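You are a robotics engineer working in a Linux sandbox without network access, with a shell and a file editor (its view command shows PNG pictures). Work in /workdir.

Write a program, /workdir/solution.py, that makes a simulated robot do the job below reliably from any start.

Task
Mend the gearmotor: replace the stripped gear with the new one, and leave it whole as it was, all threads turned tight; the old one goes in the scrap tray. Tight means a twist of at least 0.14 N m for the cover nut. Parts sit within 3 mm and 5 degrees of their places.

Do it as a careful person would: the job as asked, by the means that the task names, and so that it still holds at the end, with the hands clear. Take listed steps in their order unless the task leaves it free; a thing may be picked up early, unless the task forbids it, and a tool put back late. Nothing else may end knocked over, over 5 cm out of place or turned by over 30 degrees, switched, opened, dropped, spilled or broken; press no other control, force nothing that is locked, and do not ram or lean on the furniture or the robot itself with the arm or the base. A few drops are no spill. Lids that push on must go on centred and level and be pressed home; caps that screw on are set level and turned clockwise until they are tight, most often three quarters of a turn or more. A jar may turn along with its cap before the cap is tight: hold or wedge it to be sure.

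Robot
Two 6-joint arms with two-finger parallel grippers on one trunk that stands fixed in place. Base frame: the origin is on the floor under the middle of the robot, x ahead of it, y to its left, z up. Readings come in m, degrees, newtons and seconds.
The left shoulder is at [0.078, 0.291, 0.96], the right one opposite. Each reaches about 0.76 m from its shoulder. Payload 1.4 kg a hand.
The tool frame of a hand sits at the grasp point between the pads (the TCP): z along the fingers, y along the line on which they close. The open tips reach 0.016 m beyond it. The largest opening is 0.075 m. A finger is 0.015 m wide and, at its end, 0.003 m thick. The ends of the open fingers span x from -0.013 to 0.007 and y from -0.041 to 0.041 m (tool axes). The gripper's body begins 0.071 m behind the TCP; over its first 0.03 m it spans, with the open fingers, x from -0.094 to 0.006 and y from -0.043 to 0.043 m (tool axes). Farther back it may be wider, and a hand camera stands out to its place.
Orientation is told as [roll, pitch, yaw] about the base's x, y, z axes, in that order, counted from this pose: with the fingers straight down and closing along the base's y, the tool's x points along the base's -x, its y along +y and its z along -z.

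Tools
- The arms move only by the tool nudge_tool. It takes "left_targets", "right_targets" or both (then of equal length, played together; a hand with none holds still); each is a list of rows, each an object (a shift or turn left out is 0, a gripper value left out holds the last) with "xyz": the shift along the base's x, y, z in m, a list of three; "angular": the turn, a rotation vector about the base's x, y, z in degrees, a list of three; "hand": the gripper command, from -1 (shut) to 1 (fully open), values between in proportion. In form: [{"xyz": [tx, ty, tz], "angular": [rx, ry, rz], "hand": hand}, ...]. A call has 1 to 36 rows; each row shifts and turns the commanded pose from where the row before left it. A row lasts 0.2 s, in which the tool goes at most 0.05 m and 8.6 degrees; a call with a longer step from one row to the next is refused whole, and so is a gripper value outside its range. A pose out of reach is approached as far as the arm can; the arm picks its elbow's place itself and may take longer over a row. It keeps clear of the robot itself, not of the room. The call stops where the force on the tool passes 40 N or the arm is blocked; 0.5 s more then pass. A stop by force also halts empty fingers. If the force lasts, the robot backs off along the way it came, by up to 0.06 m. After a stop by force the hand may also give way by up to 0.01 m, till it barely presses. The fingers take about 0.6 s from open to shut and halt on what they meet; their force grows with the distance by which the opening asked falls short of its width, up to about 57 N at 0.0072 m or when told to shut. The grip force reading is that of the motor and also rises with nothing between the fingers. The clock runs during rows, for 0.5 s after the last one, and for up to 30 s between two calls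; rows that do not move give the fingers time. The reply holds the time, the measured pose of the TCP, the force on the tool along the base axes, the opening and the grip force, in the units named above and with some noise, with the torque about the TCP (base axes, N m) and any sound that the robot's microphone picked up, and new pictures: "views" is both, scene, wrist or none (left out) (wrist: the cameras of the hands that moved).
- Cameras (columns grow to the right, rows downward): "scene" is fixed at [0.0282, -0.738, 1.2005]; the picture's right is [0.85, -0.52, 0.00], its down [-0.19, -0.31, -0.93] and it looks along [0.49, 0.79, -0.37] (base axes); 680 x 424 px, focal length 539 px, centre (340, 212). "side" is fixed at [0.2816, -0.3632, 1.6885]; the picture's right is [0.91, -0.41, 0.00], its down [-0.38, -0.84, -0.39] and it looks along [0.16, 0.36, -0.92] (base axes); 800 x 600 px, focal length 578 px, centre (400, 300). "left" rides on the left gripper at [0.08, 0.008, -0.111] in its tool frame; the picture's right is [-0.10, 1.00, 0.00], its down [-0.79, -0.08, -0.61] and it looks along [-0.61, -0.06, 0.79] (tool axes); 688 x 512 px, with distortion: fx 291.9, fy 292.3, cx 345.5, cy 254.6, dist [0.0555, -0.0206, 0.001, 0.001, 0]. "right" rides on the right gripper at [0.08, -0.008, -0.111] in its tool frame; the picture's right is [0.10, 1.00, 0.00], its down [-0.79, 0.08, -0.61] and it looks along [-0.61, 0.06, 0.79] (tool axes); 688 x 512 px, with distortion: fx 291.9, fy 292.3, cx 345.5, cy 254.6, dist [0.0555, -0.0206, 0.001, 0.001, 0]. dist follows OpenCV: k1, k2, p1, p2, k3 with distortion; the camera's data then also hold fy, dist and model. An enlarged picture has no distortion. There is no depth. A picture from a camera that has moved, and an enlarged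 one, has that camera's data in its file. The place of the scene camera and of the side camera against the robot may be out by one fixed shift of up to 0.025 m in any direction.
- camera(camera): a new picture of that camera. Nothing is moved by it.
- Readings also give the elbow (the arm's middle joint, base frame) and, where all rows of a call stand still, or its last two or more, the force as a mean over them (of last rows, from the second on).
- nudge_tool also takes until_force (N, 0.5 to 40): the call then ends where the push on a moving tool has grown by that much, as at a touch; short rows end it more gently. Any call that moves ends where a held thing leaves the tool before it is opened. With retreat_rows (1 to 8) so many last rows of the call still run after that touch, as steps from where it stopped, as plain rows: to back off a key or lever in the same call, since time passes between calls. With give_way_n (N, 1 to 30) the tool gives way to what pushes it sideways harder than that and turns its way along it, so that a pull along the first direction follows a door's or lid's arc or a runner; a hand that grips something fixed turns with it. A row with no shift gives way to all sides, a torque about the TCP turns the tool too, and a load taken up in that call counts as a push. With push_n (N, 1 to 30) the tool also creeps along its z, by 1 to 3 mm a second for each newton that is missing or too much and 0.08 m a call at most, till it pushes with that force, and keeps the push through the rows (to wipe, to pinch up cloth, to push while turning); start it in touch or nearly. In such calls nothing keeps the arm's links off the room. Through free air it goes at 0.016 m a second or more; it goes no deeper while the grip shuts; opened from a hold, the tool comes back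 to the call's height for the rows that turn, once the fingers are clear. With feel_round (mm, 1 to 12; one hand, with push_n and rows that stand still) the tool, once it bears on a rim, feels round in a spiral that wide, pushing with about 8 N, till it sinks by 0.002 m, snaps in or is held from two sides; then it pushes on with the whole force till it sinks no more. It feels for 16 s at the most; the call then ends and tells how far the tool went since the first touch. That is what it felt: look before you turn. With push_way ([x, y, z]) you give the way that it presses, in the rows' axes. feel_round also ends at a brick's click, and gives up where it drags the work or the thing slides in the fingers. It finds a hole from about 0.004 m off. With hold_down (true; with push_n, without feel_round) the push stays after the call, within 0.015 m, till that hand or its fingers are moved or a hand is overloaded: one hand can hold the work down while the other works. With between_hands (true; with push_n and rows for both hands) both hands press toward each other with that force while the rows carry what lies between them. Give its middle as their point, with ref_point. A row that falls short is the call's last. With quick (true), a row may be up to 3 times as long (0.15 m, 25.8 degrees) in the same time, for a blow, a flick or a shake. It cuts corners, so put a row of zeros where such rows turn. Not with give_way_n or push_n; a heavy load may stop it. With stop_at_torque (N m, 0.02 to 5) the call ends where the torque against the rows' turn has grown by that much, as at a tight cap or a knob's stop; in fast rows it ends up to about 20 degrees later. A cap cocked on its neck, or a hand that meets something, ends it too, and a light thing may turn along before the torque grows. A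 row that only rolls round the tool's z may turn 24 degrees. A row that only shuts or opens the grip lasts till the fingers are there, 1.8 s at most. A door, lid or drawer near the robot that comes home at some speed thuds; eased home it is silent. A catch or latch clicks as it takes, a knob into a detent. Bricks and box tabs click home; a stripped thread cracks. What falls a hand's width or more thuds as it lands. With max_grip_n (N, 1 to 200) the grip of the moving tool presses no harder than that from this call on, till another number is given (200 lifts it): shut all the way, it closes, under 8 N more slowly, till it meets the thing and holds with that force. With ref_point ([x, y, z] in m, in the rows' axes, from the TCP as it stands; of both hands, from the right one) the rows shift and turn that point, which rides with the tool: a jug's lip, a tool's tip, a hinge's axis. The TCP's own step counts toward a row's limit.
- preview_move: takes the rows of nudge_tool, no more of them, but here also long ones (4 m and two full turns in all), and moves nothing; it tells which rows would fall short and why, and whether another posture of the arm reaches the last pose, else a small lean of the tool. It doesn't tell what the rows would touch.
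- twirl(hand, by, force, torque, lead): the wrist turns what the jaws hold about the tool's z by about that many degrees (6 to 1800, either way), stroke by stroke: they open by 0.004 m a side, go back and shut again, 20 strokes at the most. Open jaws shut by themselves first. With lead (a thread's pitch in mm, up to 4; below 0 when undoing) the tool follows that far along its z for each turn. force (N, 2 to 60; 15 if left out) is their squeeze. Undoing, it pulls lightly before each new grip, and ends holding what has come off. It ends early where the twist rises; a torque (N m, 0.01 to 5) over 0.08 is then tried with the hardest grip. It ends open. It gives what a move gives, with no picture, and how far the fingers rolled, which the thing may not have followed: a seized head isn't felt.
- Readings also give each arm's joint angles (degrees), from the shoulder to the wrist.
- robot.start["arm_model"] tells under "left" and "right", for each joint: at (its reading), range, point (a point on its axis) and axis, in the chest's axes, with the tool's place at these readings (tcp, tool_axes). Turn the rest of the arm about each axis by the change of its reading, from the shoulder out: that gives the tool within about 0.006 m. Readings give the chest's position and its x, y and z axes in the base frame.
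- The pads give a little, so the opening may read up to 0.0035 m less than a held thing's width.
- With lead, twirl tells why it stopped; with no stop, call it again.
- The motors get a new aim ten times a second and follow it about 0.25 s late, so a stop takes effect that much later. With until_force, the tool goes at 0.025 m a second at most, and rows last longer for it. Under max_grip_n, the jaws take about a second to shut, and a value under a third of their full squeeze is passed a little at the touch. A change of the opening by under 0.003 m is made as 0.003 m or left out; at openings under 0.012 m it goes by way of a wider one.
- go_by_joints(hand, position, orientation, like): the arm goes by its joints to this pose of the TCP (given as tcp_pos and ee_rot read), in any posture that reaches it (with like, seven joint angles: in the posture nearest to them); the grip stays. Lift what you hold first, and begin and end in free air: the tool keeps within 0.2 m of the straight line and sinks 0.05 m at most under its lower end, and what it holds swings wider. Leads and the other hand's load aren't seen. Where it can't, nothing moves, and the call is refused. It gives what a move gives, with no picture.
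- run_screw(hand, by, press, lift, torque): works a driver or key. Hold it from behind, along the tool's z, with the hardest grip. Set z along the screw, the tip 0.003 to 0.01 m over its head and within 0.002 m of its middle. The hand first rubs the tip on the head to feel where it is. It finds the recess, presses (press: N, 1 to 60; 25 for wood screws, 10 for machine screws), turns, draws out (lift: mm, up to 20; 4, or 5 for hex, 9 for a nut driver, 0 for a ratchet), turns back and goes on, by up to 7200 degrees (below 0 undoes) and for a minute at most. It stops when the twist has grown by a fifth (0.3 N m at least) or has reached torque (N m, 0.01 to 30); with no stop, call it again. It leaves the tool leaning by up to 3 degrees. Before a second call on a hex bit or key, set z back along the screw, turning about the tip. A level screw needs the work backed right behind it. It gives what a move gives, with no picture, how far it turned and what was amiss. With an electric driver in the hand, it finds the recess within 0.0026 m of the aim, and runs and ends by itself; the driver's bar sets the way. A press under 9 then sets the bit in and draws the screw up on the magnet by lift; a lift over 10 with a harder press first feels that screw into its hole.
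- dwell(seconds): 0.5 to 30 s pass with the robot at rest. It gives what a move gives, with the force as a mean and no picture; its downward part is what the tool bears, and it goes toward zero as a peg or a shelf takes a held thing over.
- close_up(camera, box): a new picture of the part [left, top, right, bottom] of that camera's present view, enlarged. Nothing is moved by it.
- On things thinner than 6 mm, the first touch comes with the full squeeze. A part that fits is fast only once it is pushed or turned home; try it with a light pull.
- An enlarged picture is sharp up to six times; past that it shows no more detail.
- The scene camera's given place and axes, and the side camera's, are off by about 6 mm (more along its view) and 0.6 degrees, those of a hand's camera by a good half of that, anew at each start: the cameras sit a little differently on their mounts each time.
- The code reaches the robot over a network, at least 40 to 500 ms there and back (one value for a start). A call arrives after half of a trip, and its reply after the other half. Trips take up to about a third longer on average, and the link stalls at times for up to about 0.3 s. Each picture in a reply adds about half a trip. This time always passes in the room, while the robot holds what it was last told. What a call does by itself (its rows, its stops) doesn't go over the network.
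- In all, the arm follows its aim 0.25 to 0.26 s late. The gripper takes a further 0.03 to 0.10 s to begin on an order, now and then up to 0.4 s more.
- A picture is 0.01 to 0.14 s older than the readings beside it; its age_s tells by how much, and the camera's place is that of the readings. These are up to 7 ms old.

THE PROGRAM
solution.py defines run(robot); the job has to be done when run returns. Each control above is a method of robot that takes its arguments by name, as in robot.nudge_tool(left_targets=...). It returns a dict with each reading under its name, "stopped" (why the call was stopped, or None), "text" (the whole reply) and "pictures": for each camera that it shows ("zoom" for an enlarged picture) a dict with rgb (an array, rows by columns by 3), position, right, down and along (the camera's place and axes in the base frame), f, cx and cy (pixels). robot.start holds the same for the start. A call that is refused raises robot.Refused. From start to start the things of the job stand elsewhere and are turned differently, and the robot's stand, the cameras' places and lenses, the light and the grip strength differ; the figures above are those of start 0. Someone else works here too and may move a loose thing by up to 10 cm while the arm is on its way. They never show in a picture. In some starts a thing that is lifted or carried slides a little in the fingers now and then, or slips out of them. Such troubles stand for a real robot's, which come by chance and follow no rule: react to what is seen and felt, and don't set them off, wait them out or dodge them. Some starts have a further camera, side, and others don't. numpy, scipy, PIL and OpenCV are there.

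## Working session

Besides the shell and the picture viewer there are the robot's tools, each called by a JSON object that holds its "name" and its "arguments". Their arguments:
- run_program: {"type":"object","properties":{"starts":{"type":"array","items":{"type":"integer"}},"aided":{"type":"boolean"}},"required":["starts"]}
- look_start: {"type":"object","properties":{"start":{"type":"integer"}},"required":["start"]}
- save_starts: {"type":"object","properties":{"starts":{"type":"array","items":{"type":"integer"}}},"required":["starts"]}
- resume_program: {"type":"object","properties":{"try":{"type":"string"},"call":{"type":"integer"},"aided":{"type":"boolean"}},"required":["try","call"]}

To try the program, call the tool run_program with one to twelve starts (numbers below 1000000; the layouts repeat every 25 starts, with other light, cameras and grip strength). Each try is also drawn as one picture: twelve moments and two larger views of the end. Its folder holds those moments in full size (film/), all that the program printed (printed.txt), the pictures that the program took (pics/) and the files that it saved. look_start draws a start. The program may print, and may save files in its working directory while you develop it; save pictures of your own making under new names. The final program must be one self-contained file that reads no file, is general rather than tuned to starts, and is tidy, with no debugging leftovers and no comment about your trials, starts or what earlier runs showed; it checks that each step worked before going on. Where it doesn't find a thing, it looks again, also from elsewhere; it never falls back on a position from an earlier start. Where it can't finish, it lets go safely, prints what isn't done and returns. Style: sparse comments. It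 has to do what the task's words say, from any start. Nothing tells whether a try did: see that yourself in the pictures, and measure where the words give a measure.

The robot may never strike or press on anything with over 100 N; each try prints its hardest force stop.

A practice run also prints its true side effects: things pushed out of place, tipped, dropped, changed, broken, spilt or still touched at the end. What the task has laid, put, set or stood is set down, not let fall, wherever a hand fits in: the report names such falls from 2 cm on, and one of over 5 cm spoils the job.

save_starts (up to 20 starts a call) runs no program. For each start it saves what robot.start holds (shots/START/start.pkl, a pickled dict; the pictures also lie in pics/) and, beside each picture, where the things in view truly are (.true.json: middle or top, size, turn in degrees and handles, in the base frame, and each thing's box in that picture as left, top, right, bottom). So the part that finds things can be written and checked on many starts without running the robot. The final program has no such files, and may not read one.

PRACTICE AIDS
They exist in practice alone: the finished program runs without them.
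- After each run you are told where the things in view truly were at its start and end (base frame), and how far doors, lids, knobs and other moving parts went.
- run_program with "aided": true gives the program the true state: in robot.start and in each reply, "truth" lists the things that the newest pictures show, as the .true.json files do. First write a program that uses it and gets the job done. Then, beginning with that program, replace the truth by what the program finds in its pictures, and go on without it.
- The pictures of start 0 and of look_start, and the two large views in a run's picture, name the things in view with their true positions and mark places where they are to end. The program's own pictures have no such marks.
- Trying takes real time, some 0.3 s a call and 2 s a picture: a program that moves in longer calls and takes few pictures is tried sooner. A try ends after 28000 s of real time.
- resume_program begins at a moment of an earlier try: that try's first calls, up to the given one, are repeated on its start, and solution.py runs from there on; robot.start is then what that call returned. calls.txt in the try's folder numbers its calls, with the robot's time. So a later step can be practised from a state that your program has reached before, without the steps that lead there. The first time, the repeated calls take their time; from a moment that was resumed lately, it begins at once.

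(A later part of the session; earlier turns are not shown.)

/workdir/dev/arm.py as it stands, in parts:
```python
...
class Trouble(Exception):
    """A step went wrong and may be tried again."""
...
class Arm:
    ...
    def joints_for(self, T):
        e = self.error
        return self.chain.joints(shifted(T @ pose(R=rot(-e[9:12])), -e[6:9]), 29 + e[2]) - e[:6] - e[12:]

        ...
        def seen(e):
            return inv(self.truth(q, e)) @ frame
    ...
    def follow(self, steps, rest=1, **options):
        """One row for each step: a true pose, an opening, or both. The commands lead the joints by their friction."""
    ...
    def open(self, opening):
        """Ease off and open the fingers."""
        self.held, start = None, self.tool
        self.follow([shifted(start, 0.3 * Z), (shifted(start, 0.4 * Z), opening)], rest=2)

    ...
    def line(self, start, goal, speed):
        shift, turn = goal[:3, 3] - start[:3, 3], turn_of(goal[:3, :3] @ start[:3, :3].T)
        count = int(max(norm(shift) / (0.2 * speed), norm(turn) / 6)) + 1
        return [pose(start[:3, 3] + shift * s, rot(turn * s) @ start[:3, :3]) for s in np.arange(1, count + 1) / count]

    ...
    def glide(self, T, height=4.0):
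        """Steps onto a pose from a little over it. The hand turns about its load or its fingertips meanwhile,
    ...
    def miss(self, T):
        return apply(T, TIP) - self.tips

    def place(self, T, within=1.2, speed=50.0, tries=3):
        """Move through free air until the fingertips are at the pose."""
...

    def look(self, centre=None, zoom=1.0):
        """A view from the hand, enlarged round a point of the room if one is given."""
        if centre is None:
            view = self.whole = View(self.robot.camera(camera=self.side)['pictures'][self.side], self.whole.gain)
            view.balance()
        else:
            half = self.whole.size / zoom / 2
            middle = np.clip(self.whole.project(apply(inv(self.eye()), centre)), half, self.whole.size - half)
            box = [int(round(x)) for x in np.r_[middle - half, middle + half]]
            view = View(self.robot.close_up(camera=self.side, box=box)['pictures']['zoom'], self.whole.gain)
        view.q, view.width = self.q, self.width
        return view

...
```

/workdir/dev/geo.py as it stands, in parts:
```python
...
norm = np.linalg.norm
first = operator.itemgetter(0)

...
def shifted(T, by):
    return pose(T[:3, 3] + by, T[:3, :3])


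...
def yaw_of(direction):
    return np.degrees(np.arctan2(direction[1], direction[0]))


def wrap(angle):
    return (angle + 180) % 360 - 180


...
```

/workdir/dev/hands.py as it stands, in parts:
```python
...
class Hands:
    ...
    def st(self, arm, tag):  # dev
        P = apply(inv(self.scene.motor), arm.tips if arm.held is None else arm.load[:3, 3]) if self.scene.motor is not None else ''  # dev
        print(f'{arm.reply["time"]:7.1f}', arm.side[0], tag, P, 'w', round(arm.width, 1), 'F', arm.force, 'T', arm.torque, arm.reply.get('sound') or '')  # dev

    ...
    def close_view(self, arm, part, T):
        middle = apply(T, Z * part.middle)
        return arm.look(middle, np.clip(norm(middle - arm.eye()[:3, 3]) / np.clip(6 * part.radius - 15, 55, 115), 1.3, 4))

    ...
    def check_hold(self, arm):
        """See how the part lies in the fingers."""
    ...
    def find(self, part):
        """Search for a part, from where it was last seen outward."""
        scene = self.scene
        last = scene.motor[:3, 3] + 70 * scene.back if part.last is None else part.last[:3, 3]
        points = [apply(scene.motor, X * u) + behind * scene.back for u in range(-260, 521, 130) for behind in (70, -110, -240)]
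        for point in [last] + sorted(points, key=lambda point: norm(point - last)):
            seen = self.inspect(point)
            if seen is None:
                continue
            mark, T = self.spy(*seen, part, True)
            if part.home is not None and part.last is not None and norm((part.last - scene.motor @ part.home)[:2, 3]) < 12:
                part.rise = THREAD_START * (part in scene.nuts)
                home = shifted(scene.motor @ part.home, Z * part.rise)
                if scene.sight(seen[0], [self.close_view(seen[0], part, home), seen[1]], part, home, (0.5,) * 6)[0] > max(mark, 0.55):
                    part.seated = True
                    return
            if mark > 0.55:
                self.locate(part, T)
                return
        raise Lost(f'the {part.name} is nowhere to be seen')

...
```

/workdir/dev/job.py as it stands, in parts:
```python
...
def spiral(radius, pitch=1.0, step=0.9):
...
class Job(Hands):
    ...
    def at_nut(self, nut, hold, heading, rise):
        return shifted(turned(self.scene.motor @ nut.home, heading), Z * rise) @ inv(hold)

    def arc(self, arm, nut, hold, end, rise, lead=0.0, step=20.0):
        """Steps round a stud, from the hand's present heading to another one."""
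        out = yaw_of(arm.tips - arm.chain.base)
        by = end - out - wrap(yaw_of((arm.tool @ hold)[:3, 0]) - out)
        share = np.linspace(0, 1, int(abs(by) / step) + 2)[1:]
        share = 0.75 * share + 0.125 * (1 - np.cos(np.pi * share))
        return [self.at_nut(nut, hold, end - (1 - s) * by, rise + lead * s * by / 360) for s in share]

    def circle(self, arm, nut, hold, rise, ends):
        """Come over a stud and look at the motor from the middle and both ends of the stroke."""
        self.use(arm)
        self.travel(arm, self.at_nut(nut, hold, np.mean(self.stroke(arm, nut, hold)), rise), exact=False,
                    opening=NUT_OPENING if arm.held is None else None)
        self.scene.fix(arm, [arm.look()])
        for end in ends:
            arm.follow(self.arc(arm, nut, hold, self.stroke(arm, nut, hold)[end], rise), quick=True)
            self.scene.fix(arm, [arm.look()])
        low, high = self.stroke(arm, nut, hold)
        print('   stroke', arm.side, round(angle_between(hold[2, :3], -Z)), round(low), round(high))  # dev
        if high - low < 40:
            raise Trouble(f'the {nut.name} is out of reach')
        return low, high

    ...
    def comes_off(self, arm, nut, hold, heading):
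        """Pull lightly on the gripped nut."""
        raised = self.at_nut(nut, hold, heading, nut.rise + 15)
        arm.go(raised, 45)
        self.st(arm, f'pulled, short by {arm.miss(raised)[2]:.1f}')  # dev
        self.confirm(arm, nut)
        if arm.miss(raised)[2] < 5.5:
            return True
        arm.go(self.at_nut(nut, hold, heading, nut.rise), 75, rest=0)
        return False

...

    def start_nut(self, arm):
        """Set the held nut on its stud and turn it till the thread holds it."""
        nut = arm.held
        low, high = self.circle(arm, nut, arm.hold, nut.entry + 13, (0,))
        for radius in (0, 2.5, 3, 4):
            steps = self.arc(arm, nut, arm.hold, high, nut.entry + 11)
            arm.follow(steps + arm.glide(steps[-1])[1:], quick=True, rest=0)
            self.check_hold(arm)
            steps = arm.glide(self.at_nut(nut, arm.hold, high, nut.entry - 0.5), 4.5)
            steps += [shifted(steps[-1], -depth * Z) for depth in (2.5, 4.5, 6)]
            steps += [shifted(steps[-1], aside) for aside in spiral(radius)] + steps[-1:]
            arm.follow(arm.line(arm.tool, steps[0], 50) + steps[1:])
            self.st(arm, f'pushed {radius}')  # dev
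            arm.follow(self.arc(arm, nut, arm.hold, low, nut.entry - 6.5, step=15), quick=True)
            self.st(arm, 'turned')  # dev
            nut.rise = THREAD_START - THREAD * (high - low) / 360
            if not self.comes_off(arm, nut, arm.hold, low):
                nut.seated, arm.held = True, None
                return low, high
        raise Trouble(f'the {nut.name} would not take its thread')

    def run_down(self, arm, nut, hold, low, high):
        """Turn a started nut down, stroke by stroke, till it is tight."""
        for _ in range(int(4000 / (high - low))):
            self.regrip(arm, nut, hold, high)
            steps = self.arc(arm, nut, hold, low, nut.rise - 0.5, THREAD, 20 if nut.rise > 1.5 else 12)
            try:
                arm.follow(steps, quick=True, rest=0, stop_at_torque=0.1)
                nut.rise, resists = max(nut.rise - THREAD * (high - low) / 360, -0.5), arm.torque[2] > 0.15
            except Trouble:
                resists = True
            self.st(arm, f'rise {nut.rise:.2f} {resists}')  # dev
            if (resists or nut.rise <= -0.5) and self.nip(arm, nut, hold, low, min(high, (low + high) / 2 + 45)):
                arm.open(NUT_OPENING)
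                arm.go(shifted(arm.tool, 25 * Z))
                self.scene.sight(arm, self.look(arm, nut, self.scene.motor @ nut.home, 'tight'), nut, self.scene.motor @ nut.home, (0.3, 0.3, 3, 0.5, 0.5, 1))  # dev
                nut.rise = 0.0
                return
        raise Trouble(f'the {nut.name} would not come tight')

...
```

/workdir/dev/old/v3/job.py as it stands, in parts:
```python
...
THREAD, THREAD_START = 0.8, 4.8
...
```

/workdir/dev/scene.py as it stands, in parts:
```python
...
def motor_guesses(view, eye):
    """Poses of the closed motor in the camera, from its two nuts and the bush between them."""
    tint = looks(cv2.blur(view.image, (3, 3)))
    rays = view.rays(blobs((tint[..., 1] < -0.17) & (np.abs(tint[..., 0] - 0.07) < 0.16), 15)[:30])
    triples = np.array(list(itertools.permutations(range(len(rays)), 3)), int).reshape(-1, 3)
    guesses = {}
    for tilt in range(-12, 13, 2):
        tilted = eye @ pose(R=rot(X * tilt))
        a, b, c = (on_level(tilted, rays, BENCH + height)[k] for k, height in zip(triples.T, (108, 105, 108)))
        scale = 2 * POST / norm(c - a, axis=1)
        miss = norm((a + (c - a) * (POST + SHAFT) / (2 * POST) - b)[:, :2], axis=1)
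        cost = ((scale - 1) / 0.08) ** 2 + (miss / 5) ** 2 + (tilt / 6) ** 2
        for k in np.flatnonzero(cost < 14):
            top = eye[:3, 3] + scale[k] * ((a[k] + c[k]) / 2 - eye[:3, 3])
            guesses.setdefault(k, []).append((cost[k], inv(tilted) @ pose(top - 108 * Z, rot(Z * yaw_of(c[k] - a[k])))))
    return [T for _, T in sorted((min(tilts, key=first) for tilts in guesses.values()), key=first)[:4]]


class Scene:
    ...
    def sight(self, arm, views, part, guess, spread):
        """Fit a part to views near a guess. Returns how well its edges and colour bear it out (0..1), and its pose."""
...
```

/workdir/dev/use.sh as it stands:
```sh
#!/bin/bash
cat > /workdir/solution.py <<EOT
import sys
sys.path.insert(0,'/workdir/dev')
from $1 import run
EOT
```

```bash
cd /workdir/dev; cat exp18.py; ls ../runs | tail -30 | tr '\n' ' '; cut -c1-200 ../runs/02[56]_start*/printed.txt | grep -v '^   \(sight\|shot\|choose\)' | head -70
```

```text
import full
from full import *
def run(robot):
    h=Job(robot); sc=h.scene
    try:
        h.prepare(); full.dump(h,'state0.pkl')
        opts=[(h.choose(n,[sc.where(n)]),n) for n in sc.nuts]
        (m,arm,hold),nut=min(opts,key=lambda o:o[0][0])
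        h.unscrew(arm,nut,hold); M=inv(sc.motor); home=sc.motor@nut.home
        low,high=h.stroke(arm,nut,arm.hold)
        def off(): return apply(inv(home),arm.load[:3,3])
        for span in (120,60,90,300,45,120,75,300,100,60):
            top=min(high,low+span)
            steps=h.arc(arm,nut,arm.hold,top,nut.entry+11)
            arm.follow(steps+arm.glide(steps[-1])[1:],quick=True,rest=0); a=off()
            h.check_hold(arm); b=off()
            steps=arm.glide(h.at_nut(nut,arm.hold,top,nut.entry+3),4.5)
            arm.follow(arm.line(arm.tool,steps[0],50)+steps[1:],rest=0); c=off()
            arm.trim(0.8)
            steps=arm.glide(h.at_nut(nut,arm.hold,top,nut.entry+3),4.5)
            arm.follow(arm.line(arm.tool,steps[0],50)+steps[1:],rest=0); d=off()
            sc.fix(arm,[arm.look()]); e=off()
            steps=arm.glide(h.at_nut(nut,arm.hold,top,nut.entry-0.5),4.5)
            arm.follow(arm.line(arm.tool,steps[0],50)+steps[1:],rest=0); f=off()
            arm.follow([shifted(steps[-1],-depth*Z) for depth in (2.5,4.5,6)]); g=off(); F=arm.force
            arm.follow(h.arc(arm,nut,arm.hold,low,nut.entry-6.5,step=15),quick=True); k=off()
            nut.rise=THREAD_START-THREAD*(top-low)/360
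            free=h.comes_off(arm,nut,arm.hold,low)
            print(f'TRY span {top-low:.0f} engaged {not free} elbow {arm.joints_for(steps[-1])[2]:.0f}\n    hover',a,'fixed',b,'glide1',c,'glide2',d,'fixed',e,'\n    entry',f,'pushed',g,F,'turned',k,flush=True)
            if not free:
                arm.held=None; nut.seated=True; hold=arm.hold
                for i in range(6):
                    if i: h.regrip(arm,nut,hold,low)
                    arm.follow(h.arc(arm,nut,hold,high,nut.rise,THREAD),quick=True,rest=0); nut.rise=THREAD_START
                    if h.comes_off(arm,nut,hold,high): break
                print('    undone in',i+1); nut.seated=False; h.lift(arm,nut,arm.tool@hold)
    except Exception: traceback.print_exc(file=__import__('sys').stdout)
    print('\n'*3+'.'*1500)
018_start16 019_start0 019_start16 019_start23 020_start16 021_start16 022_start16 023_start16 024_start0 024_start16 024_start23 024_start6 025_start0 026_start0 027_start0 027_start16 027_start23 027_start6 028_start0 028_start1 028_start14 028_start16 028_start3 028_start6 028_start7 028_start9 029_start0 029_start14 029_start16 029_start6 bend 13.772131769660788 264.0106247862007 252.25830016076776 [[-148.  -88.    2.  -88.    2. -118.]
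 [ 173.  118.  175.   88.  178.  118.]]
pitch 20
   9.3 q1  102 end  cmd [ 31.08  59.83  35.45  72.78 108.47 -66.32] dq [ 0.26 -1.4   1.9  -1.65 -0.21  0.63] tip [0.17 1.76 2.15] F [-3.6 -2.4 -0.5] J 
  10.9 q1  102 rest cmd [ 31.08  59.83  35.45  72.78 108.47 -66.32] dq [ 0.24 -0.63  0.54 -0.59 -0.2   0.17] tip [0.09 1.33 1.48] F [-1.7 -0.1 -0.4] J 
  13.3 q1  -33 end  cmd [36.03 60.74 33.68 74.24 70.3  71.25] dq [-0.09 -1.17  2.34 -1.51  0.33 -0.24] tip [-1.35 -0.22 -1.96] F [-4.1 -2.6 -1.5] J 
  14.9 q1  -33 rest cmd [36.03 60.74 33.68 74.24 70.3  71.25] dq [-0.09 -1.01  2.25 -1.22  0.22 -0.21] tip [-2.1  -1.22 -3.03] F [-2.8 -1.6 -0.9] J 
  17.2 q1   87 end  cmd [ 31.4   54.63  45.45  63.22 105.83 -50.5 ] dq [ 0.17 -0.42  0.99 -0.44 -0.31  0.3 ] tip [-1.99 -1.15 -2.64] F [-4.8 -2.4  0.6] J 
  18.8 q1   87 rest cmd [ 31.4   54.63  45.45  63.22 105.83 -50.5 ] dq [ 0.16 -0.46  0.86 -0.44 -0.31  0.17] tip [-1.36 -0.8  -1.69] F [-1.2 -1.2 -0.5] J 
  20.8 q1  -18 end  cmd [35.73 55.18 44.4  64.24 72.79 55.4 ] dq [-0.37 -0.36  0.34 -0.02  0.57 -0.7 ] tip [-0.59 -2.11 -0.25] F [-0.4 -0.7  0.6] J 
  22.5 q1  -18 rest cmd [35.73 55.18 44.4  64.24 72.79 55.4 ] dq [-0.23 -0.45  0.08  0.28  0.45 -0.4 ] tip [-1.15 -1.27  1.73] F [-1.8 -1.7 -1.4] J 
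  26.7 q0  102 end  cmd [ 31.08  59.83  35.45  72.78 108.47 -66.32] dq [ 0.12 -1.44  2.84 -1.23 -0.41  0.21] tip [-3.15 -2.85 -2.21] F [-1.6 -1.7 -0.8] J 
  28.4 q0  102 rest cmd [ 31.08  59.83  35.45  72.78 108.47 -66.32] dq [ 0.07 -1.29  1.87 -0.98 -0.42  0.17] tip [-0.71 -1.86  1.02] F [-3.1 -0.9 -1.5] J 
  33.3 q0  -33 end  cmd [36.03 60.74 33.68 74.24 70.3  71.25] dq [-0.21 -1.13  1.64 -0.96  0.4  -0.57] tip [-0.82 -1.02  0.72] F [-3.7 -3.3 -0.3] J 
  35.0 q0  -33 rest cmd [36.03 60.74 33.68 74.24 70.3  71.25] dq [-0.2  -1.09  1.41 -0.93  0.44 -0.52] tip [-0.39 -0.37  1.46] F [-1.  -1.2 -0.4] J 
  39.3 q0   87 end  cmd [ 31.4   54.63  45.45  63.22 105.83 -50.5 ] dq [ 0.03 -0.84  1.19 -0.75 -0.31 -0.03] tip [-0.06 -1.46  0.19] F [-3.3 -1.4 -1.3] J 
  40.9 q0   87 rest cmd [ 31.4   54.63  45.45  63.22 105.83 -50.5 ] dq [ 0.04 -0.87  1.12 -0.66 -0.31 -0.02] tip [-0.15 -1.47  0.69] F [-2.2 -1.   0. ] J 
  45.0 q0  -18 end  cmd [35.73 55.18 44.4  64.24 72.79 55.4 ] dq [-0.36 -0.72  0.98 -0.65  0.54 -0.7 ] tip [-0.13 -1.65  0.04] F [-2.4 -1.4 -1.1] J 
  46.6 q0  -18 rest cmd [35.73 55.18 44.4  64.24 72.79 55.4 ] dq [-0.34 -0.74  0.96 -0.63  0.57 -0.79] tip [-0.22 -1.55  0.33] F [-1.6 -1.8 -0.6] J 
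pitch 30
  51.2 q1  102 end  cmd [ 27.62  53.63  48.51  63.5  118.33 -68.47] dq [ 0.11 -1.04  2.24 -1.5  -0.29  0.48] tip [-1.82 -1.37 -2.95] F [-1.2 -0.4 -0.5] J 
  52.8 q1  102 rest cmd [ 27.62  53.63  48.51  63.5  118.33 -68.47] dq [ 0.01 -0.82  2.56 -1.22 -0.21  0.08] tip [-3.8  -3.29 -6.42] F [-2.6 -1.5 -1.3] J 
  55.0 q1  -33 end  cmd [39.5  54.65 46.59 65.31 60.39 73.56] dq [-0.34 -1.15  1.92 -1.12  0.56 -0.68] tip [-1.33 -2.42 -0.8 ] F [-2.3 -2.4 -2.1] J 
  56.7 q1  -33 rest cmd [39.5  54.65 46.59 65.31 60.39 73.56] dq [-0.37 -1.25  2.04 -1.12  0.66 -0.69] tip [-1.66 -2.61 -0.61] F [-2.9 -2.2 -0.4] J 
  59.1 q1   87 end  cmd [ 28.33  46.46  61.92  49.54 114.56 -51.38] dq [-0.   -0.46  0.35 -0.22 -0.11  0.34] tip [-0.03 -0.86  0.84] F [-4.1 -1.6 -0.8] J 
  60.8 q1   87 rest cmd [ 28.33  46.46  61.92  49.54 114.56 -51.38] dq [ 0.   -0.47  0.09  0.19 -0.1  -0.06] tip [-0.26 -1.07  1.86] F [-0.9  0.3  0.1] J 
  62.9 q1  -18 end  cmd [38.84 47.11 60.7  50.87 63.92 56.41] dq [-0.44 -0.51  0.44 -0.54  0.59 -0.7 ] tip [ 1.32 -1.33  0.71] F [-2.9 -2.9 -0.1] J 
  64.5 q1  -18 rest cmd [38.84 47.11 60.7  50.87 63.92 56.41] dq [-0.37 -0.49  0.24 -0.46  0.65 -0.77] tip [ 1.23 -0.3   1.48] F [-1.  -2.4  0.2] J 
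  68.9 q0  102 end  cmd [ 27.62  53.63  48.51  63.5  118.33 -68.47] dq [ 0.09 -1.    1.41 -0.87  0.11  0.23] tip [-1.53 -0.03  0.87] F [-3.7 -1.3 -0.2] J 
  70.5 q0  102 rest cmd [ 27.62  53.63  48.51  63.5  118.33 -68.47] dq [ 0.09 -0.78  0.79 -0.32  0.06  0.16] tip [-1.44 -0.14  1.7 ] F [-0.5 -0.8  0.2] J 
  75.2 q0  -33 end  cmd [39.5  54.65 46.59 65.31 60.39 73.56] dq [-0.25 -0.83  1.4  -1.16  0.38 -0.57] tip [ 0.05 -0.87 -0.86] F [-0.7 -0.8  0.1] J 
  76.8 q0  -33 rest cmd [39.5  54.65 46.59 65.31 60.39 73.56] dq [-0.25 -0.88  1.45 -1.22  0.39 -0.52] tip [ 0.15 -0.75 -0.68] F [-1.4 -1.3 -0.3] J 
  81.0 q0   87 end  cmd [ 28.33  46.46  61.92  49.54 114.56 -51.38] dq [ 0.21 -0.42  0.52 -0.47 -0.38  0.18] tip [-0.32  0.11 -0.41] F [-3.8 -2.4 -0.5] J 
  82.7 q0   87 rest cmd [ 28.33  46.46  61.92  49.54 114.56 -51.38] dq [ 0.07 -0.25  0.05 -0.12 -0.33  0.04] tip [ 0.79 -0.6   0.3 ] F [-2.2  0.8 -0.6] J 
  86.8 q0  -18 end  cmd [38.84 47.11 60.7  50.87 63.92 56.41] dq [-0.11 -0.93  1.26 -1.16  0.05 -0.32] tip [ 0.3  -0.38  0.89] F [ 0.  -0.6 -0.5] J 
  88.4 q0  -18 rest cmd [38.84 47.11 60.7  50.87 63.92 56.41] dq [-0.12 -0.7   0.83 -0.85  0.12 -0.35] tip [ 0.46 -0.08  0.92] F [-0.8 -1.  -0.2] J 
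pitch 40
  92.9 q1   95 end  cmd [ 24.59  45.55  66.08  46.78 126.59 -61.28] dq [ 0.23 -0.33  0.05 -0.11 -0.23  0.56] tip [-0.45  0.86  1.13] F [-2.7 -1.1 -0.4] J 
  94.5 q1   95 rest cmd [ 24.59  45.55  66.08  46.78 126.59 -61.28] dq [ 0.27 -0.36 -0.04 -0.   -0.34  0.52] tip [-0.44  0.93  1.6 ] F [-1.8 -0.7 -0.4] J 
  96.8 q1  -25 end  cmd [42.51 45.89 65.45 47.5  52.23 65.27] dq [-0.19 -0.9   1.42 -0.99  0.26 -0.44] tip [-1.   -1.66 -0.42] F [-3.1 -2.6 -0.1] J 
  98.4 q1  -25 rest cmd [42.51 45.89 65.45 47.5  52.23 65.27] dq [-0.21 -0.9   1.32 -0.89  0.23 -0.3 ] tip [-0.8  -1.75 -0.02] F [-0.1 -1.2 -0.4] J 
 100.4 q1   80 end  cmd [ 25.93  38.13  79.87  30.25 120.35 -43.08] dq [ 0.15 -0.31  0.1  -0.25 -0.12  0.38] tip [0.23 0.8  0.97] F [-1.5 -0.2  0.1] J 
 102.1 q1   80 rest cmd [ 25.93  38.13  79.87  30.25 120.35 -43.08] dq [ 0.12 -0.37  0.15 -0.23 -0.1   0.35] tip [0.14 0.51 1.17] F [-2.2  0.2 -0.7] J 
 103.9 q1  -10 end  cmd [41.2  38.35 79.45 30.77 58.36 47.01] dq [-0.38 -0.29  0.17 -0.31  0.09 -0.59] tip [ 1.89 -2.08  0.54] F [-1.3 -1.6 -1. ] J 
 105.6 q1  -10 rest cmd [41.2  38.35 79.45 30.77 58.36 47.01] dq [-0.18 -0.22  0.05 -0.02  0.   -0.24] tip [ 0.57 -1.    0.29] F [-1.  -1.2 -0.2] J 
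 109.6 q0   95 end  cmd [ 24.59  45.55  66.08  46.78 126.59 -61.28] dq [ 0.08 -0.97  1.49 -1.2  -0.22  0.42] tip [-0.86 -0.78  0.04] F [-4.3 -0.9 -0.8] J 
 111.3 q0   95 rest cmd [ 24.59  45.55  66.08  46.78 126.59 -61.28] dq [ 0.13 -1.01  1.4  -1.1  -0.33  0.38] tip [-0.85 -0.72  0.51] F [-1.5  0.3  0. ] J 
 115.7 q0  -25 end  cmd [42.51 45.89 65.45 47.5  52.23 65.27] dq [-0.15 -0.41  0.19 -0.22  0.49 -0.59] tip [-0.26  0.41  0.86] F [-0.4 -1.4  0. ] J 
 117.4 q0  -25 rest cmd [42.51 45.89 65.45 47.5  52.23 65.27] dq [-0.15 -0.33 -0.02  0.02  0.45 -0.52] tip [-0.27  0.29  1.09] F [-0.1 -1.3 -0.4] J 
 121.4 q0   80 end  cmd [ 25.93  38.13  79.87  30.25 120.35 -43.08] dq [ 0.23 -0.64  0.76 -0.66 -0.17  0.18] tip [-1.06  0.64  0.54] F [-2.4 -0.8  0.1] J 
 123.0 q0   80 rest cmd [ 25.93  38.13  79.87  30.25 120.35 -43.08] dq [ 0.22 -0.69  0.82 -0.74 -0.23  0.21] tip [-0.83  0.45  0.71] F [-0.6 -0.9 -0.2] J 
 126.5 q0  -10 end  cmd [41.2  38.35 79.45 30.77 58.36 47.01] dq [-0.18 -0.66  1.04 -0.87  0.12 -0.48] tip [-0.38 -1.56 -0.48] F [-1.5 -1.2 -0.8] J 
 128.1 q0  -10 rest cmd [41.2  38.35 79.45 30.77 58.36 47.01] dq [-0.2  -0.68  1.08 -0.88  0.26 -0.55] tip [-0.61 -1.55 -0.7 ] F [-0.8 -1.5  0.3] J 
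pitch 20
   fix right True 0.89 maha 15.3 dtool [-4.71 -5.95 -6.4 ] [-0.77  0.3   0.15]
   fix right True 0.84 maha 20.5 dtool [ -7.87  -0.77 -11.79] [-0.92  1.07  0.47]
   fix right False 0.19 maha 13.9 dtool [0. 0. 0.] [0. 0. 0.]
   stroke right 20 -28 102
  27.9 placed cmd [33.5 48.1 60.7 43.4 89.   2.6] dq [-0.12  0.48 -0.42  0.64  0.04 -0.12] cmdtip [ 97.7  -0.2 106.5] tip [ 99.5  -1.1 104. ] F [ 0.6  0.6 -0.1] w 29.3 true True [ 95.57   7.28 116.67]
Traceback (most recent call last):
  File "/workdir/dev/exp17.py", line 25, in run
    h.regrip(r,nut,hold,lo); rep('grip  ')
    ~~~~~~~~^^^^^^^^^^^^^^^
  File "/workdir/dev/job.py", line 96, in regrip
    raise Trouble(f'the fingers missed the {nut.name}')
arm.Trouble: the fingers missed the second nut
```

```bash
cd /workdir/dev; python - <<'EOT'
import re
def sub(f,a,b,n=1):
    s=open(f).read(); assert s.count(a)>=1,(f,a); open(f,'w').write(s.replace(a,b) if n==0 else s.replace(a,b,n))
sub('geo.py','first = operator.itemgetter(0)','rank = operator.itemgetter(0)')
sub('scene.py','key=first) for tilts in guesses.values()), key=first)[:4]]','key=rank) for tilts in guesses.values()), key=rank)[:8]]')
sub('arm.py','''    def look(self, centre=None, zoom=1.0):
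        """A view from the hand, enlarged round a point of the room if one is given."""
        if centre is None:
''','''    def steady(self):
        """Wait till the arm has stopped swinging."""
        for _ in range(4):
            before = self.reading
            self.follow([])
            if norm((self.reading - before)[:3, 3]) < 1.0:
                return

    def look(self, centre=None, zoom=1.0):
        """A view from the hand, enlarged round a point of the room if one is given."""
        if centre is None:
            self.steady()
''')
s=open('job.py').read()
a=s.index('    def arc('); b=s.index('    def circle(')
s=s[:a]+'''    def arc(self, arm, nut, hold, end, rise, lead=0.0, step=18.0):
        """Steps round a stud, from the hand's present heading to another one. They ease in and out."""
        out = yaw_of(arm.tips - arm.chain.base)
        by = end - out - wrap(yaw_of((arm.tool @ hold)[:3, 0]) - out)

        def at(share):
            return self.at_nut(nut, hold, end - (1 - share) * by, rise + lead * share * by / 360)

        shares = np.linspace(0, 1, 25)
        travel = np.abs(np.diff([arm.joints_for(at(share)) for share in shares], axis=0))
        rows = np.cumsum([0, *(travel / [6, 4, 7, 9, 12, step]).max(1) + 1e-6])
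        time = np.linspace(0, 1, int(rows[-1]) + 2)[1:]
        return [at(share) for share in np.interp(0.3 * time + 0.35 * (1 - np.cos(np.pi * time)), rows / rows[-1], shares)]

'''+s[b:]
a=s.index('    def start_nut('); b=s.index('    def run_down(')
s=s[:a]+'''    def start_nut(self, arm):
        """Set the held nut on its stud and turn it till the thread holds it."""
        nut = arm.held
        low, high = self.circle(arm, nut, arm.hold, nut.entry + 13, (1, 0))
        begin = min(high, (low + high) / 2 + 20)
        end = max(low, begin - 90)
        for radius in (0, 0, 2.5, 3, 4):
            steps = self.arc(arm, nut, arm.hold, begin, nut.entry + 10)
            arm.follow(steps + arm.glide(steps[-1])[1:], quick=True, rest=0)
            self.check_hold(arm)
            arm.place(self.at_nut(nut, arm.hold, begin, nut.entry + 3), 1.0, tries=2)
            self.st(arm, 'over stud')  # dev
            steps = arm.glide(self.at_nut(nut, arm.hold, begin, nut.entry - 0.5), 4.5)
            steps += [shifted(steps[-1], -depth * Z) for depth in (2.5, 4.5, 6)]
            steps += [shifted(steps[-1], aside) for aside in spiral(radius)] + steps[-1:]
            arm.follow(arm.line(arm.tool, steps[0], 50) + steps[1:])
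            self.st(arm, f'pushed {radius}')  # dev
            arm.follow(self.arc(arm, nut, arm.hold, end, nut.entry - 6.5, step=15), quick=True)
            self.st(arm, 'turned')  # dev
            nut.rise = THREAD_START - THREAD * (begin - end) / 360
            if not self.comes_off(arm, nut, arm.hold, end):
                nut.seated, arm.held = True, None
                return low, high
        raise Trouble(f'the {nut.name} would not take its thread')

'''+s[b:]
s=s.replace("if arm.miss(raised)[2] < 5.5:","if arm.miss(raised)[2] < 8:").replace("THREAD, 20 if nut.rise > 1.5 else 12)","THREAD, 18 if nut.rise > 1.5 else 12)")
open('job.py','w').write(s)
sub('hands.py','''                part.rise = THREAD_START * (part in scene.nuts)
                home = shifted(scene.motor @ part.home, Z * part.rise)
                if scene.sight(seen[0], [self.close_view(seen[0], part, home), seen[1]], part, home, (0.5,) * 6)[0] > max(mark, 0.55):
                    part.seated = True
                    return
''','''                play = THREAD_START / 2 * (part in scene.nuts)
                home = shifted(scene.motor @ part.home, Z * play)
                views = [self.close_view(seen[0], part, home), seen[1]]
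                seated, H = scene.sight(seen[0], views, part, home, (0.5, 0.5, 0.5 + play, 0.5, 0.5, 0.5))
                if seated > max(mark, 0.55):
                    part.seated, part.rise = True, play + np.clip((H - home)[2, 3], -play, play)
                    return
''')
EOT
cd ..; grep -l 'slipped\|shifted in' runs/*/printed.txt; grep -h 'Trouble' runs/02[47]*/printed.txt | cut -c1-150 | sort | uniq -c; bash dev/use.sh full
```

```text
      1 Trouble: stopped in row 1 (right hand): the arm was blocked; the commanded pose is now the measured one.
      2 Trouble: stopped in row 2 (right hand): the held thing left the tool; the commanded pose is now the measured one.
      1 Trouble: stopped in row 8 (right hand): the arm was blocked; the commanded pose is now the measured one.
      1 Trouble: the blue gear is not where it was.
      2 Trouble: the cover is not where it was.
      1 Trouble: the cover would not go onto its pin.
      5 Trouble: the fingers missed the new gear.
      7 Trouble: the fingers missed the second nut.
     16 Trouble: the left arm fell short.
      2 Trouble: the new gear is not where it was.
      1 Trouble: the new gear would not go onto its pin.
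     15 Trouble: the right arm fell short.
      1 Trouble: the second nut would not take its thread.
      8 Trouble: the stripped gear can't be reached.
      1 Trouble: there is no free place for the new gear.
```

```bash
cd /workdir; cat > dev/use.sh <<'EOT'
#!/bin/bash
d=/workdir/dev/snap/$(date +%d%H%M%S); mkdir -p $d; cd /workdir/dev
cp geo.py kin.py parts.py arm.py scene.py hands.py job.py full.py keep.py $1.py $d/ 2>/dev/null
cat > /workdir/solution.py <<EOF
import sys
sys.path.insert(0,'$d')
from $1 import run
EOF
EOT
bash dev/use.sh full; cat solution.py; python -c "import solution"; df -h /workdir | tail -1; du -sh runs
```

```text
import sys
sys.path.insert(0,'/workdir/dev/snap/28131522')
from full import run
/dev/vda        252G  4.1G   78G   6% /
2.4G	runs
```

{"name": "run_program", "arguments": {"starts": [1,2,3,4,5,6,7,8,9,10,14,16]}}

```text
start 1: the program ran to its end; ended at 1082 s after 539 calls; force stops 0; side effects: none; picture: runs/030_start1/film.png
truly, at the start (base frame, m): new gear middle [0.468, -0.029, 0.747], turned -23.0 degrees; black gear middle [0.46, 0.211, 0.807], turned -90.0 degrees; blue gear middle [0.46, 0.185, 0.814], turned -90.0 degrees; gold gear middle [0.46, 0.158, 0.821], turned -90.0 degrees; output gear middle [0.46, 0.129, 0.839], turned -90.0 degrees; gear cover plate middle [0.46, 0.18, 0.841], turned -90.0 degrees; cover nut middle [0.46, 0.278, 0.845], turned -90.0 degrees; cover nut middle [0.46, 0.082, 0.845], turned -90.0 degrees; stripped gear middle [0.46, 0.237, 0.8], turned -90.0 degrees; scrap tray top [0.46, -0.2, 0.744], turned -90.0 degrees; scrap tray middle [0.46, -0.2, 0.757], turned -90.0 degrees; leaflet middle [0.698, 0.079, 0.873], turned -91.0 degrees
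truly, at the end (base frame, m): new gear middle [0.46, 0.237, 0.8], turned -83.0 degrees; black gear middle [0.46, 0.211, 0.807], turned -88.0 degrees; blue gear middle [0.46, 0.185, 0.814], turned -93.0 degrees; gold gear middle [0.46, 0.158, 0.821], turned -84.0 degrees; output gear middle [0.46, 0.129, 0.839], turned -90.0 degrees; gear cover plate middle [0.46, 0.179, 0.841], turned -90.0 degrees; cover nut middle [0.46, 0.278, 0.845], turned -78.0 degrees; cover nut middle [0.46, 0.082, 0.845], turned -161.0 degrees; stripped gear middle [0.456, -0.198, 0.751], turned -23.0 degrees; scrap tray top [0.46, -0.2, 0.744], turned -90.0 degrees; scrap tray middle [0.46, -0.2, 0.757], turned -90.0 degrees
4 F [ 1.2 -1.   1.3] T [0.06 0.15 0.  ] 
 1052.6 l rise 0.20 False [ 97.52  -1.46 105.72] w 18.7 F [ 1.3 -0.1 -0.4] T [-0.14 -0.07  0.01] 
   follow: ['time: 1060.2', "left joints allow a turn about the tool's z of: [130.0, -110.0]", 'stopped in row 11 (left hand): the torque grew by the amount asked; the commanded pose is now the measured one'] q [-28.17  43.01  71.65  53.77  89.33  -7.03] cmd [-29.56  43.74  70.62  67.09  78.76 109.23] [ 7.16  1.36 -2.43]
 1060.2 l rise 0.20 True [ 98.72  -1.47 105.62] w 18.4 F [1.7 1.  1.4] T [-0.04  0.07 -0.25] 
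 1070.7 l    nip -4 idle -0.00 twist 0.25 [ 99.6   -1.35 104.28] w 18.5 F [-1.3  0.   0.2] T [0.27 0.08 0.25] 
 1072.3 l    nip -9 idle -0.00 twist 0.27 [ 99.56  -1.28 104.31] w 18.5 F [ 0.7 -1.4  0.2] T [0.12 0.05 0.27] 
   fix left True  0.87 maha 2.3 dtool [0.1  1.14 0.02] [0.07 0.09 0.12] [-27.  42.  68.  59.  90. -25.]
   shot 51 tight second nut
   sight second nut met 0.89 colour 0.99 d [-0.16  0.03  0.47  0.16 -0.12 -0.  ]
DONE



............................................................................................................................................................................................................................................................................................................................................................................................................................................................................................................................................................................................................................................................................................................................................................................................................................................................................................................................................................................................................................................................................................................................................................................................................................................................................................................................................................................................................................................................................................................................................................

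start 2: the program ran to its end; ended at 1054 s after 595 calls; force stops 0; side effects: none; picture: runs/030_start2/film.png
truly, at the start (base frame, m): new gear middle [0.344, -0.148, 0.75], turned -134.0 degrees; black gear middle [0.41, 0.161, 0.807], turned -90.0 degrees; blue gear middle [0.41, 0.135, 0.814], turned -90.0 degrees; gold gear middle [0.41, 0.108, 0.821], turned -90.0 degrees; output gear middle [0.41, 0.079, 0.839], turned -90.0 degrees; gear cover plate middle [0.41, 0.13, 0.841], turned -90.0 degrees; cover nut middle [0.41, 0.228, 0.845], turned -90.0 degrees; cover nut middle [0.41, 0.032, 0.845], turned -90.0 degrees; stripped gear middle [0.41, 0.187, 0.8], turned -90.0 degrees; scrap tray top [0.41, -0.25, 0.744], turned -90.0 degrees; scrap tray middle [0.41, -0.25, 0.757], turned -90.0 degrees; leaflet middle [0.7, 0.147, 0.873], turned -107.0 degrees
truly, at the end (base frame, m): new gear middle [0.41, 0.187, 0.8], turned -177.0 degrees; black gear middle [0.41, 0.161, 0.807], turned -87.0 degrees; blue gear middle [0.41, 0.135, 0.814], turned -94.0 degrees; gold gear middle [0.41, 0.108, 0.821], turned -88.0 degrees; output gear middle [0.41, 0.079, 0.839], turned -90.0 degrees; gear cover plate middle [0.41, 0.131, 0.841], turned -90.0 degrees; cover nut middle [0.41, 0.228, 0.845], turned -64.0 degrees; cover nut middle [0.41, 0.032, 0.845], turned -72.0 degrees; stripped gear middle [0.419, -0.253, 0.751], turned -105.0 degrees; scrap tray top [0.413, -0.25, 0.744], turned -90.0 degrees; scrap tray middle [0.413, -0.25, 0.757], turned -90.0 degrees
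]", 'stopped in row 7 (left hand): the torque grew by the amount asked; the commanded pose is now the measured one'] q [-36.54  39.32  77.58  55.25  96.95 -54.35] cmd [-38.72  39.98  76.6   65.77  80.13 113.71] [ 7.93  6.29 -1.19]
 1032.3 l rise 0.10 True [ 98.82  -1.84 105.91] w 18.4 F [-0.5  1.5  0.2] T [-0.08 -0.02 -0.17] 
 1041.0 l    nip -15 idle 0.01 twist 0.11 [ 99.88   0.62 105.38] w 18.4 F [ 0.2 -0.6  0.3] T [0.1  0.01 0.12] 
 1042.3 l    nip -20 idle 0.01 twist 0.17 [100.2    0.47 105.4 ] w 18.4 F [ 0.8 -1.   1. ] T [0.03 0.03 0.18] 
 1043.7 l    nip -25 idle 0.01 twist 0.21 [100.46   0.34 105.42] w 18.4 F [ 0.5 -1.   1.3] T [0.09 0.01 0.22] 
 1045.1 l    nip -30 idle 0.01 twist 0.25 [100.61   0.23 105.24] w 18.4 F [ 0.4 -0.3  1.8] T [0.05 0.01 0.26] 
   fix left True  0.81 maha 4.4 dtool [ 0.91  1.   -0.87] [ 0.15 -0.09  0.06] [-37.  38.  74.  57.  90. -12.]
   shot 59 tight second nut
   sight second nut met 0.92 colour 0.98 d [ 0.13  0.26  0.35 -0.31  0.15 -0.  ]
DONE



.........................................................................................................................................................................................................................................................................................................................................................................................................................................................................................................................................................................................................................................................................................................................................................................................................................................................................................................................................................................................................................................................................................................................................................................................................................................................................................................................................................................................................................................................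...................................................................................................

start 3: the program ran to its end; ended at 1066 s after 590 calls; force stops 0; side effects: none; picture: runs/030_start3/film.png
truly, at the start (base frame, m): new gear middle [0.382, 0.076, 0.747], turned 103.0 degrees; black gear middle [0.51, 0.161, 0.807], turned -90.0 degrees; blue gear middle [0.51, 0.135, 0.814], turned -90.0 degrees; gold gear middle [0.51, 0.108, 0.821], turned -90.0 degrees; output gear middle [0.51, 0.079, 0.839], turned -90.0 degrees; gear cover plate middle [0.51, 0.13, 0.841], turned -90.0 degrees; cover nut middle [0.51, 0.228, 0.845], turned -90.0 degrees; cover nut middle [0.51, 0.032, 0.845], turned -90.0 degrees; stripped gear middle [0.51, 0.187, 0.8], turned -90.0 degrees; scrap tray top [0.51, -0.25, 0.744], turned -90.0 degrees; scrap tray middle [0.51, -0.25, 0.757], turned -90.0 degrees
truly, at the end (base frame, m): new gear middle [0.51, 0.187, 0.8], turned 41.0 degrees; black gear middle [0.51, 0.161, 0.807], turned -88.0 degrees; blue gear middle [0.51, 0.135, 0.814], turned -29.0 degrees; gold gear middle [0.51, 0.107, 0.821], turned -85.0 degrees; output gear middle [0.51, 0.079, 0.839], turned -105.0 degrees; gear cover plate middle [0.509, 0.131, 0.841], turned -90.0 degrees; cover nut middle [0.51, 0.228, 0.845], turned -170.0 degrees; cover nut middle [0.51, 0.032, 0.845], turned -38.0 degrees; stripped gear middle [0.512, -0.257, 0.751], turned -22.0 degrees; scrap tray top [0.51, -0.25, 0.744], turned -90.0 degrees; scrap tray middle [0.51, -0.25, 0.757], turned -90.0 degrees
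41]
 1040.1 l rise 0.28 True [100.27  -1.81 110.72] w 18.4 F [ 3.4 -0.6  1.8] T [ 0.    0.01 -0.05] 
 1050.3 l    nip -5 idle 0.02 twist 0.03 [ 97.58  -0.57 103.45] w 18.7 F [ 1.2 -2.1 -0.2] T [ 0.12 -0.04  0.05] 
 1051.7 l    nip -10 idle 0.02 twist 0.06 [ 97.68  -0.39 103.43] w 18.7 F [ 1.4 -0.7  0.1] T [-0.05  0.05  0.08] 
 1053.1 l    nip -15 idle 0.02 twist 0.11 [ 97.75  -0.49 103.44] w 18.7 F [-0.3 -0.4  0.6] T [0.05 0.03 0.13] 
 1054.5 l    nip -20 idle 0.02 twist 0.19 [ 97.84  -0.57 103.59] w 18.7 F [ 1.2 -1.3  0.6] T [0.05 0.04 0.21] 
 1056.0 l    nip -25 idle 0.02 twist 0.15 [ 97.81  -0.84 103.55] w 18.7 F [ 0.6 -0.9  0.9] T [0.09 0.   0.17] 
 1057.4 l    nip -30 idle 0.02 twist 0.30 [ 97.87  -0.97 103.44] w 18.7 F [-2.  -0.3 -0.8] T [ 0.05 -0.04  0.32] 
   fix left True  0.89 maha 1.5 dtool [ 0.37  0.52 -1.43] [0.13 0.   0.  ] [-30.  40.  76.  35.  90.  -2.]
   shot 54 tight second nut
   sight second nut met 0.87 colour 0.91 d [-0.08  0.16  0.15 -0.19 -0.19 -0.  ]
DONE



.........................................................................................................................................................................................................................................................................................................................................................................................................................................................................................................................................................................................................................................................................................................................................................................................................................................................................................................................................................................................................................................................................................................................................................................................................................................................................................................................................................................................................................................................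...................................................................................................

start 4: the program ran to its end; ended at 1277 s after 600 calls; force stops 0; side effects: none; picture: runs/030_start4/film.png
truly, at the start (base frame, m): new gear middle [0.375, 0.01, 0.747], turned 57.0 degrees; black gear middle [0.46, 0.111, 0.807], turned -90.0 degrees; blue gear middle [0.46, 0.085, 0.814], turned -90.0 degrees; gold gear middle [0.46, 0.058, 0.821], turned -90.0 degrees; output gear middle [0.46, 0.029, 0.839], turned -90.0 degrees; gear cover plate middle [0.46, 0.08, 0.841], turned -90.0 degrees; cover nut middle [0.46, 0.178, 0.845], turned -90.0 degrees; cover nut middle [0.46, -0.018, 0.845], turned -90.0 degrees; stripped gear middle [0.46, 0.137, 0.8], turned -90.0 degrees; scrap tray top [0.46, -0.3, 0.744], turned -90.0 degrees; scrap tray middle [0.46, -0.3, 0.757], turned -90.0 degrees
truly, at the end (base frame, m): new gear middle [0.46, 0.137, 0.8], turned -4.0 degrees; black gear middle [0.46, 0.111, 0.807], turned -99.0 degrees; blue gear middle [0.46, 0.085, 0.814], turned -163.0 degrees; gold gear middle [0.46, 0.057, 0.821], turned -51.0 degrees; output gear middle [0.46, 0.029, 0.839], turned -89.0 degrees; gear cover plate middle [0.46, 0.08, 0.841], turned -90.0 degrees; cover nut middle [0.46, 0.178, 0.845], turned -41.0 degrees; cover nut middle [0.46, -0.018, 0.845], turned -119.0 degrees; stripped gear middle [0.469, -0.308, 0.751], turned -109.0 degrees; scrap tray top [0.46, -0.3, 0.744], turned -90.0 degrees; scrap tray middle [0.46, -0.3, 0.757], turned -90.0 degrees
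] q [ 36.29  51.9   54.89  65.9   99.77 -59.44] cmd [ 34.86  52.58  54.39  73.49  81.7  110.47] [-2.61 14.84 -2.71]
 1246.2 r rise 0.10 True [104.33   0.72 105.58] w 18.5 F [-5.9 -2.2  0.3] T [ 0.07 -0.28 -0.11] 
 1257.4 r    nip 58 idle 0.01 twist 0.10 [ 97.77   1.52 102.98] w 18.5 F [ 0.2 -1.3 -0.2] T [0.03 0.   0.11] 
 1259.2 r    nip 53 idle 0.01 twist 0.12 [ 97.68   1.87 102.97] w 18.4 F [-0.3  0.2  0.2] T [-0.06  0.03  0.13] 
 1260.9 r    nip 48 idle 0.01 twist 0.13 [ 97.38   1.85 103.04] w 18.2 F [ 0.5 -0.3  0.5] T [-0.08  0.02  0.14] 
 1262.6 r    nip 43 idle 0.01 twist 0.23 [ 97.72   2.3  103.11] w 18.2 F [ 2.   1.1 -0.2] T [-0.11 -0.01  0.24] 
 1264.4 r    nip 38 idle 0.01 twist 0.24 [ 98.29   2.61 102.99] w 18.2 F [ 0.7 -0.5  0.7] T [0.03 0.11 0.25] 
   fix right True  0.85 maha 3.3 dtool [-0.87  1.26 -0.97] [-0.05  0.06  0.13] [ 36.  50.  52.  64.  92. -11.]
   shot 61 tight second nut
   sight second nut met 0.93 colour 0.9 d [-0.03  0.09 -0.08  0.04  0.04 -0.  ]
DONE



.........................................................................................................................................................................................................................................................................................................................................................................................................................................................................................................................................................................................................................................................................................................................................................................................................................................................................................................................................................................................................................................................................................................................................................................................................................................................................................................................................................................................................................................................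...................................................................................................

start 5: the program ran to its end; ended at 1266 s after 609 calls; force stops 0; side effects: none; picture: runs/030_start5/film.png
truly, at the start (base frame, m): new gear middle [0.554, -0.043, 0.747], turned -126.0 degrees; black gear middle [0.46, 0.061, 0.807], turned -90.0 degrees; blue gear middle [0.46, 0.035, 0.814], turned -90.0 degrees; gold gear middle [0.46, 0.008, 0.821], turned -90.0 degrees; output gear middle [0.46, -0.021, 0.839], turned -90.0 degrees; gear cover plate middle [0.46, 0.03, 0.841], turned -90.0 degrees; cover nut middle [0.46, 0.128, 0.845], turned -90.0 degrees; cover nut middle [0.46, -0.068, 0.845], turned -90.0 degrees; stripped gear middle [0.46, 0.087, 0.8], turned -90.0 degrees; scrap tray top [0.438, -0.286, 0.744], turned -153.0 degrees; scrap tray middle [0.438, -0.286, 0.757], turned -153.0 degrees
truly, at the end (base frame, m): new gear middle [0.46, 0.087, 0.8], turned -171.0 degrees; black gear middle [0.46, 0.061, 0.807], turned -88.0 degrees; blue gear middle [0.46, 0.035, 0.814], turned -97.0 degrees; gold gear middle [0.46, 0.008, 0.821], turned 143.0 degrees; output gear middle [0.46, -0.021, 0.839], turned -89.0 degrees; gear cover plate middle [0.461, 0.03, 0.841], turned -90.0 degrees; cover nut middle [0.46, 0.128, 0.845], turned -80.0 degrees; cover nut middle [0.46, -0.068, 0.845], turned -165.0 degrees; stripped gear middle [0.434, -0.284, 0.751], turned -109.0 degrees; scrap tray top [0.438, -0.286, 0.744], turned -153.0 degrees; scrap tray middle [0.438, -0.286, 0.757], turned -153.0 degrees
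4 F [-3.4 -1.4 -0.1] T [-0.06  0.05  0.04] 
 1233.7 r rise 0.20 False [100.12  -1.01 105.43] w 18.7 F [2.5 0.5 1.3] T [ 0.   -0.1   0.05] 
   follow: ['time: 1241.2', "right joints allow a turn about the tool's z of: [130.0, -110.0]", 'stopped in row 11 (right hand): the torque grew by the amount asked; the commanded pose is now the measured one'] q [29.9  48.29 62.34 60.78 91.37 -7.71] cmd [ 28.56  50.4   59.11  76.35  80.86 108.98] [ 0.17  6.79 -3.29]
 1241.2 r rise 0.20 True [ 97.87   0.68 105.93] w 18.2 F [-0.6  0.6 -0.7] T [ 0.02  0.   -0.26] 
 1252.2 r    nip 57 idle 0.01 twist 0.23 [ 98.43   0.87 103.85] w 18.6 F [1.5 0.3 0.1] T [0.03 0.07 0.24] 
 1253.9 r    nip 52 idle 0.01 twist 0.31 [ 99.07   1.34 103.94] w 18.6 F [ 1.7 -0.4 -0.3] T [0.15 0.19 0.32] 
   fix right True  0.79 maha 4.1 dtool [-0.33  0.68 -0.18] [ 0.05 -0.14  0.12] [ 30.  48.  58.  66.  94. -27.]
   shot 61 tight second nut
   sight second nut met 0.93 colour 0.9 d [-0.06  0.18  0.09 -0.04  0.08  0.  ]
DONE



.........................................................................................................................................................................................................................................................................................................................................................................................................................................................................................................................................................................................................................................................................................................................................................................................................................................................................................................................................................................................................................................................................................................................................................................................................................................................................................................................................................................................................................................................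...................................................................................................

start 6: the program ran to its end; ended at 1228 s after 592 calls; force stops 0; side effects: none; picture: runs/030_start6/film.png
truly, at the start (base frame, m): new gear middle [0.582, 0.218, 0.747], turned -110.0 degrees; black gear middle [0.51, 0.261, 0.807], turned -90.0 degrees; blue gear middle [0.51, 0.235, 0.814], turned -90.0 degrees; gold gear middle [0.51, 0.208, 0.821], turned -90.0 degrees; output gear middle [0.51, 0.179, 0.839], turned -90.0 degrees; gear cover plate middle [0.51, 0.23, 0.841], turned -90.0 degrees; cover nut middle [0.51, 0.328, 0.845], turned -90.0 degrees; cover nut middle [0.51, 0.132, 0.845], turned -90.0 degrees; stripped gear middle [0.51, 0.287, 0.8], turned -90.0 degrees; scrap tray top [0.51, -0.15, 0.744], turned -90.0 degrees; scrap tray middle [0.51, -0.15, 0.757], turned -90.0 degrees
truly, at the end (base frame, m): new gear middle [0.51, 0.287, 0.8], turned -173.0 degrees; black gear middle [0.51, 0.261, 0.807], turned -86.0 degrees; blue gear middle [0.51, 0.235, 0.814], turned 137.0 degrees; gold gear middle [0.51, 0.207, 0.821], turned 146.0 degrees; output gear middle [0.51, 0.179, 0.839], turned -90.0 degrees; gear cover plate middle [0.51, 0.231, 0.841], turned -90.0 degrees; cover nut middle [0.51, 0.328, 0.845], turned -143.0 degrees; cover nut middle [0.51, 0.132, 0.845], turned -150.0 degrees; stripped gear middle [0.512, -0.149, 0.751], turned -24.0 degrees; scrap tray top [0.51, -0.15, 0.744], turned -90.0 degrees; scrap tray middle [0.51, -0.15, 0.757], turned -90.0 degrees
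 [ 6.16  1.21 -3.66]
 1196.6 l rise 0.27 True [ 97.95  -2.8  106.05] w 18.6 F [0.8 0.2 0.5] T [-0.06  0.12 -0.05] 
 1208.5 l    nip 7 idle 0.02 twist 0.05 [ 99.18   1.17 104.56] w 18.6 F [ 0.4 -0.4  0.2] T [0.17 0.13 0.07] 
 1210.1 l    nip 2 idle 0.02 twist 0.11 [ 99.55   1.38 104.56] w 18.6 F [ 0.9 -0.3 -0.4] T [0.01 0.04 0.13] 
 1211.9 l    nip -3 idle 0.02 twist 0.13 [ 99.37   1.57 104.47] w 18.3 F [ 1.7 -0.6  1.1] T [0.17 0.07 0.15] 
 1213.5 l    nip -8 idle 0.02 twist 0.14 [ 99.78   1.51 104.46] w 18.3 F [ 0.5 -1.2  0.3] T [0.3  0.08 0.16] 
 1215.2 l    nip -13 idle 0.02 twist 0.21 [100.12   1.3  104.43] w 18.3 F [ 0.2 -1.3  0.2] T [0.08 0.03 0.23] 
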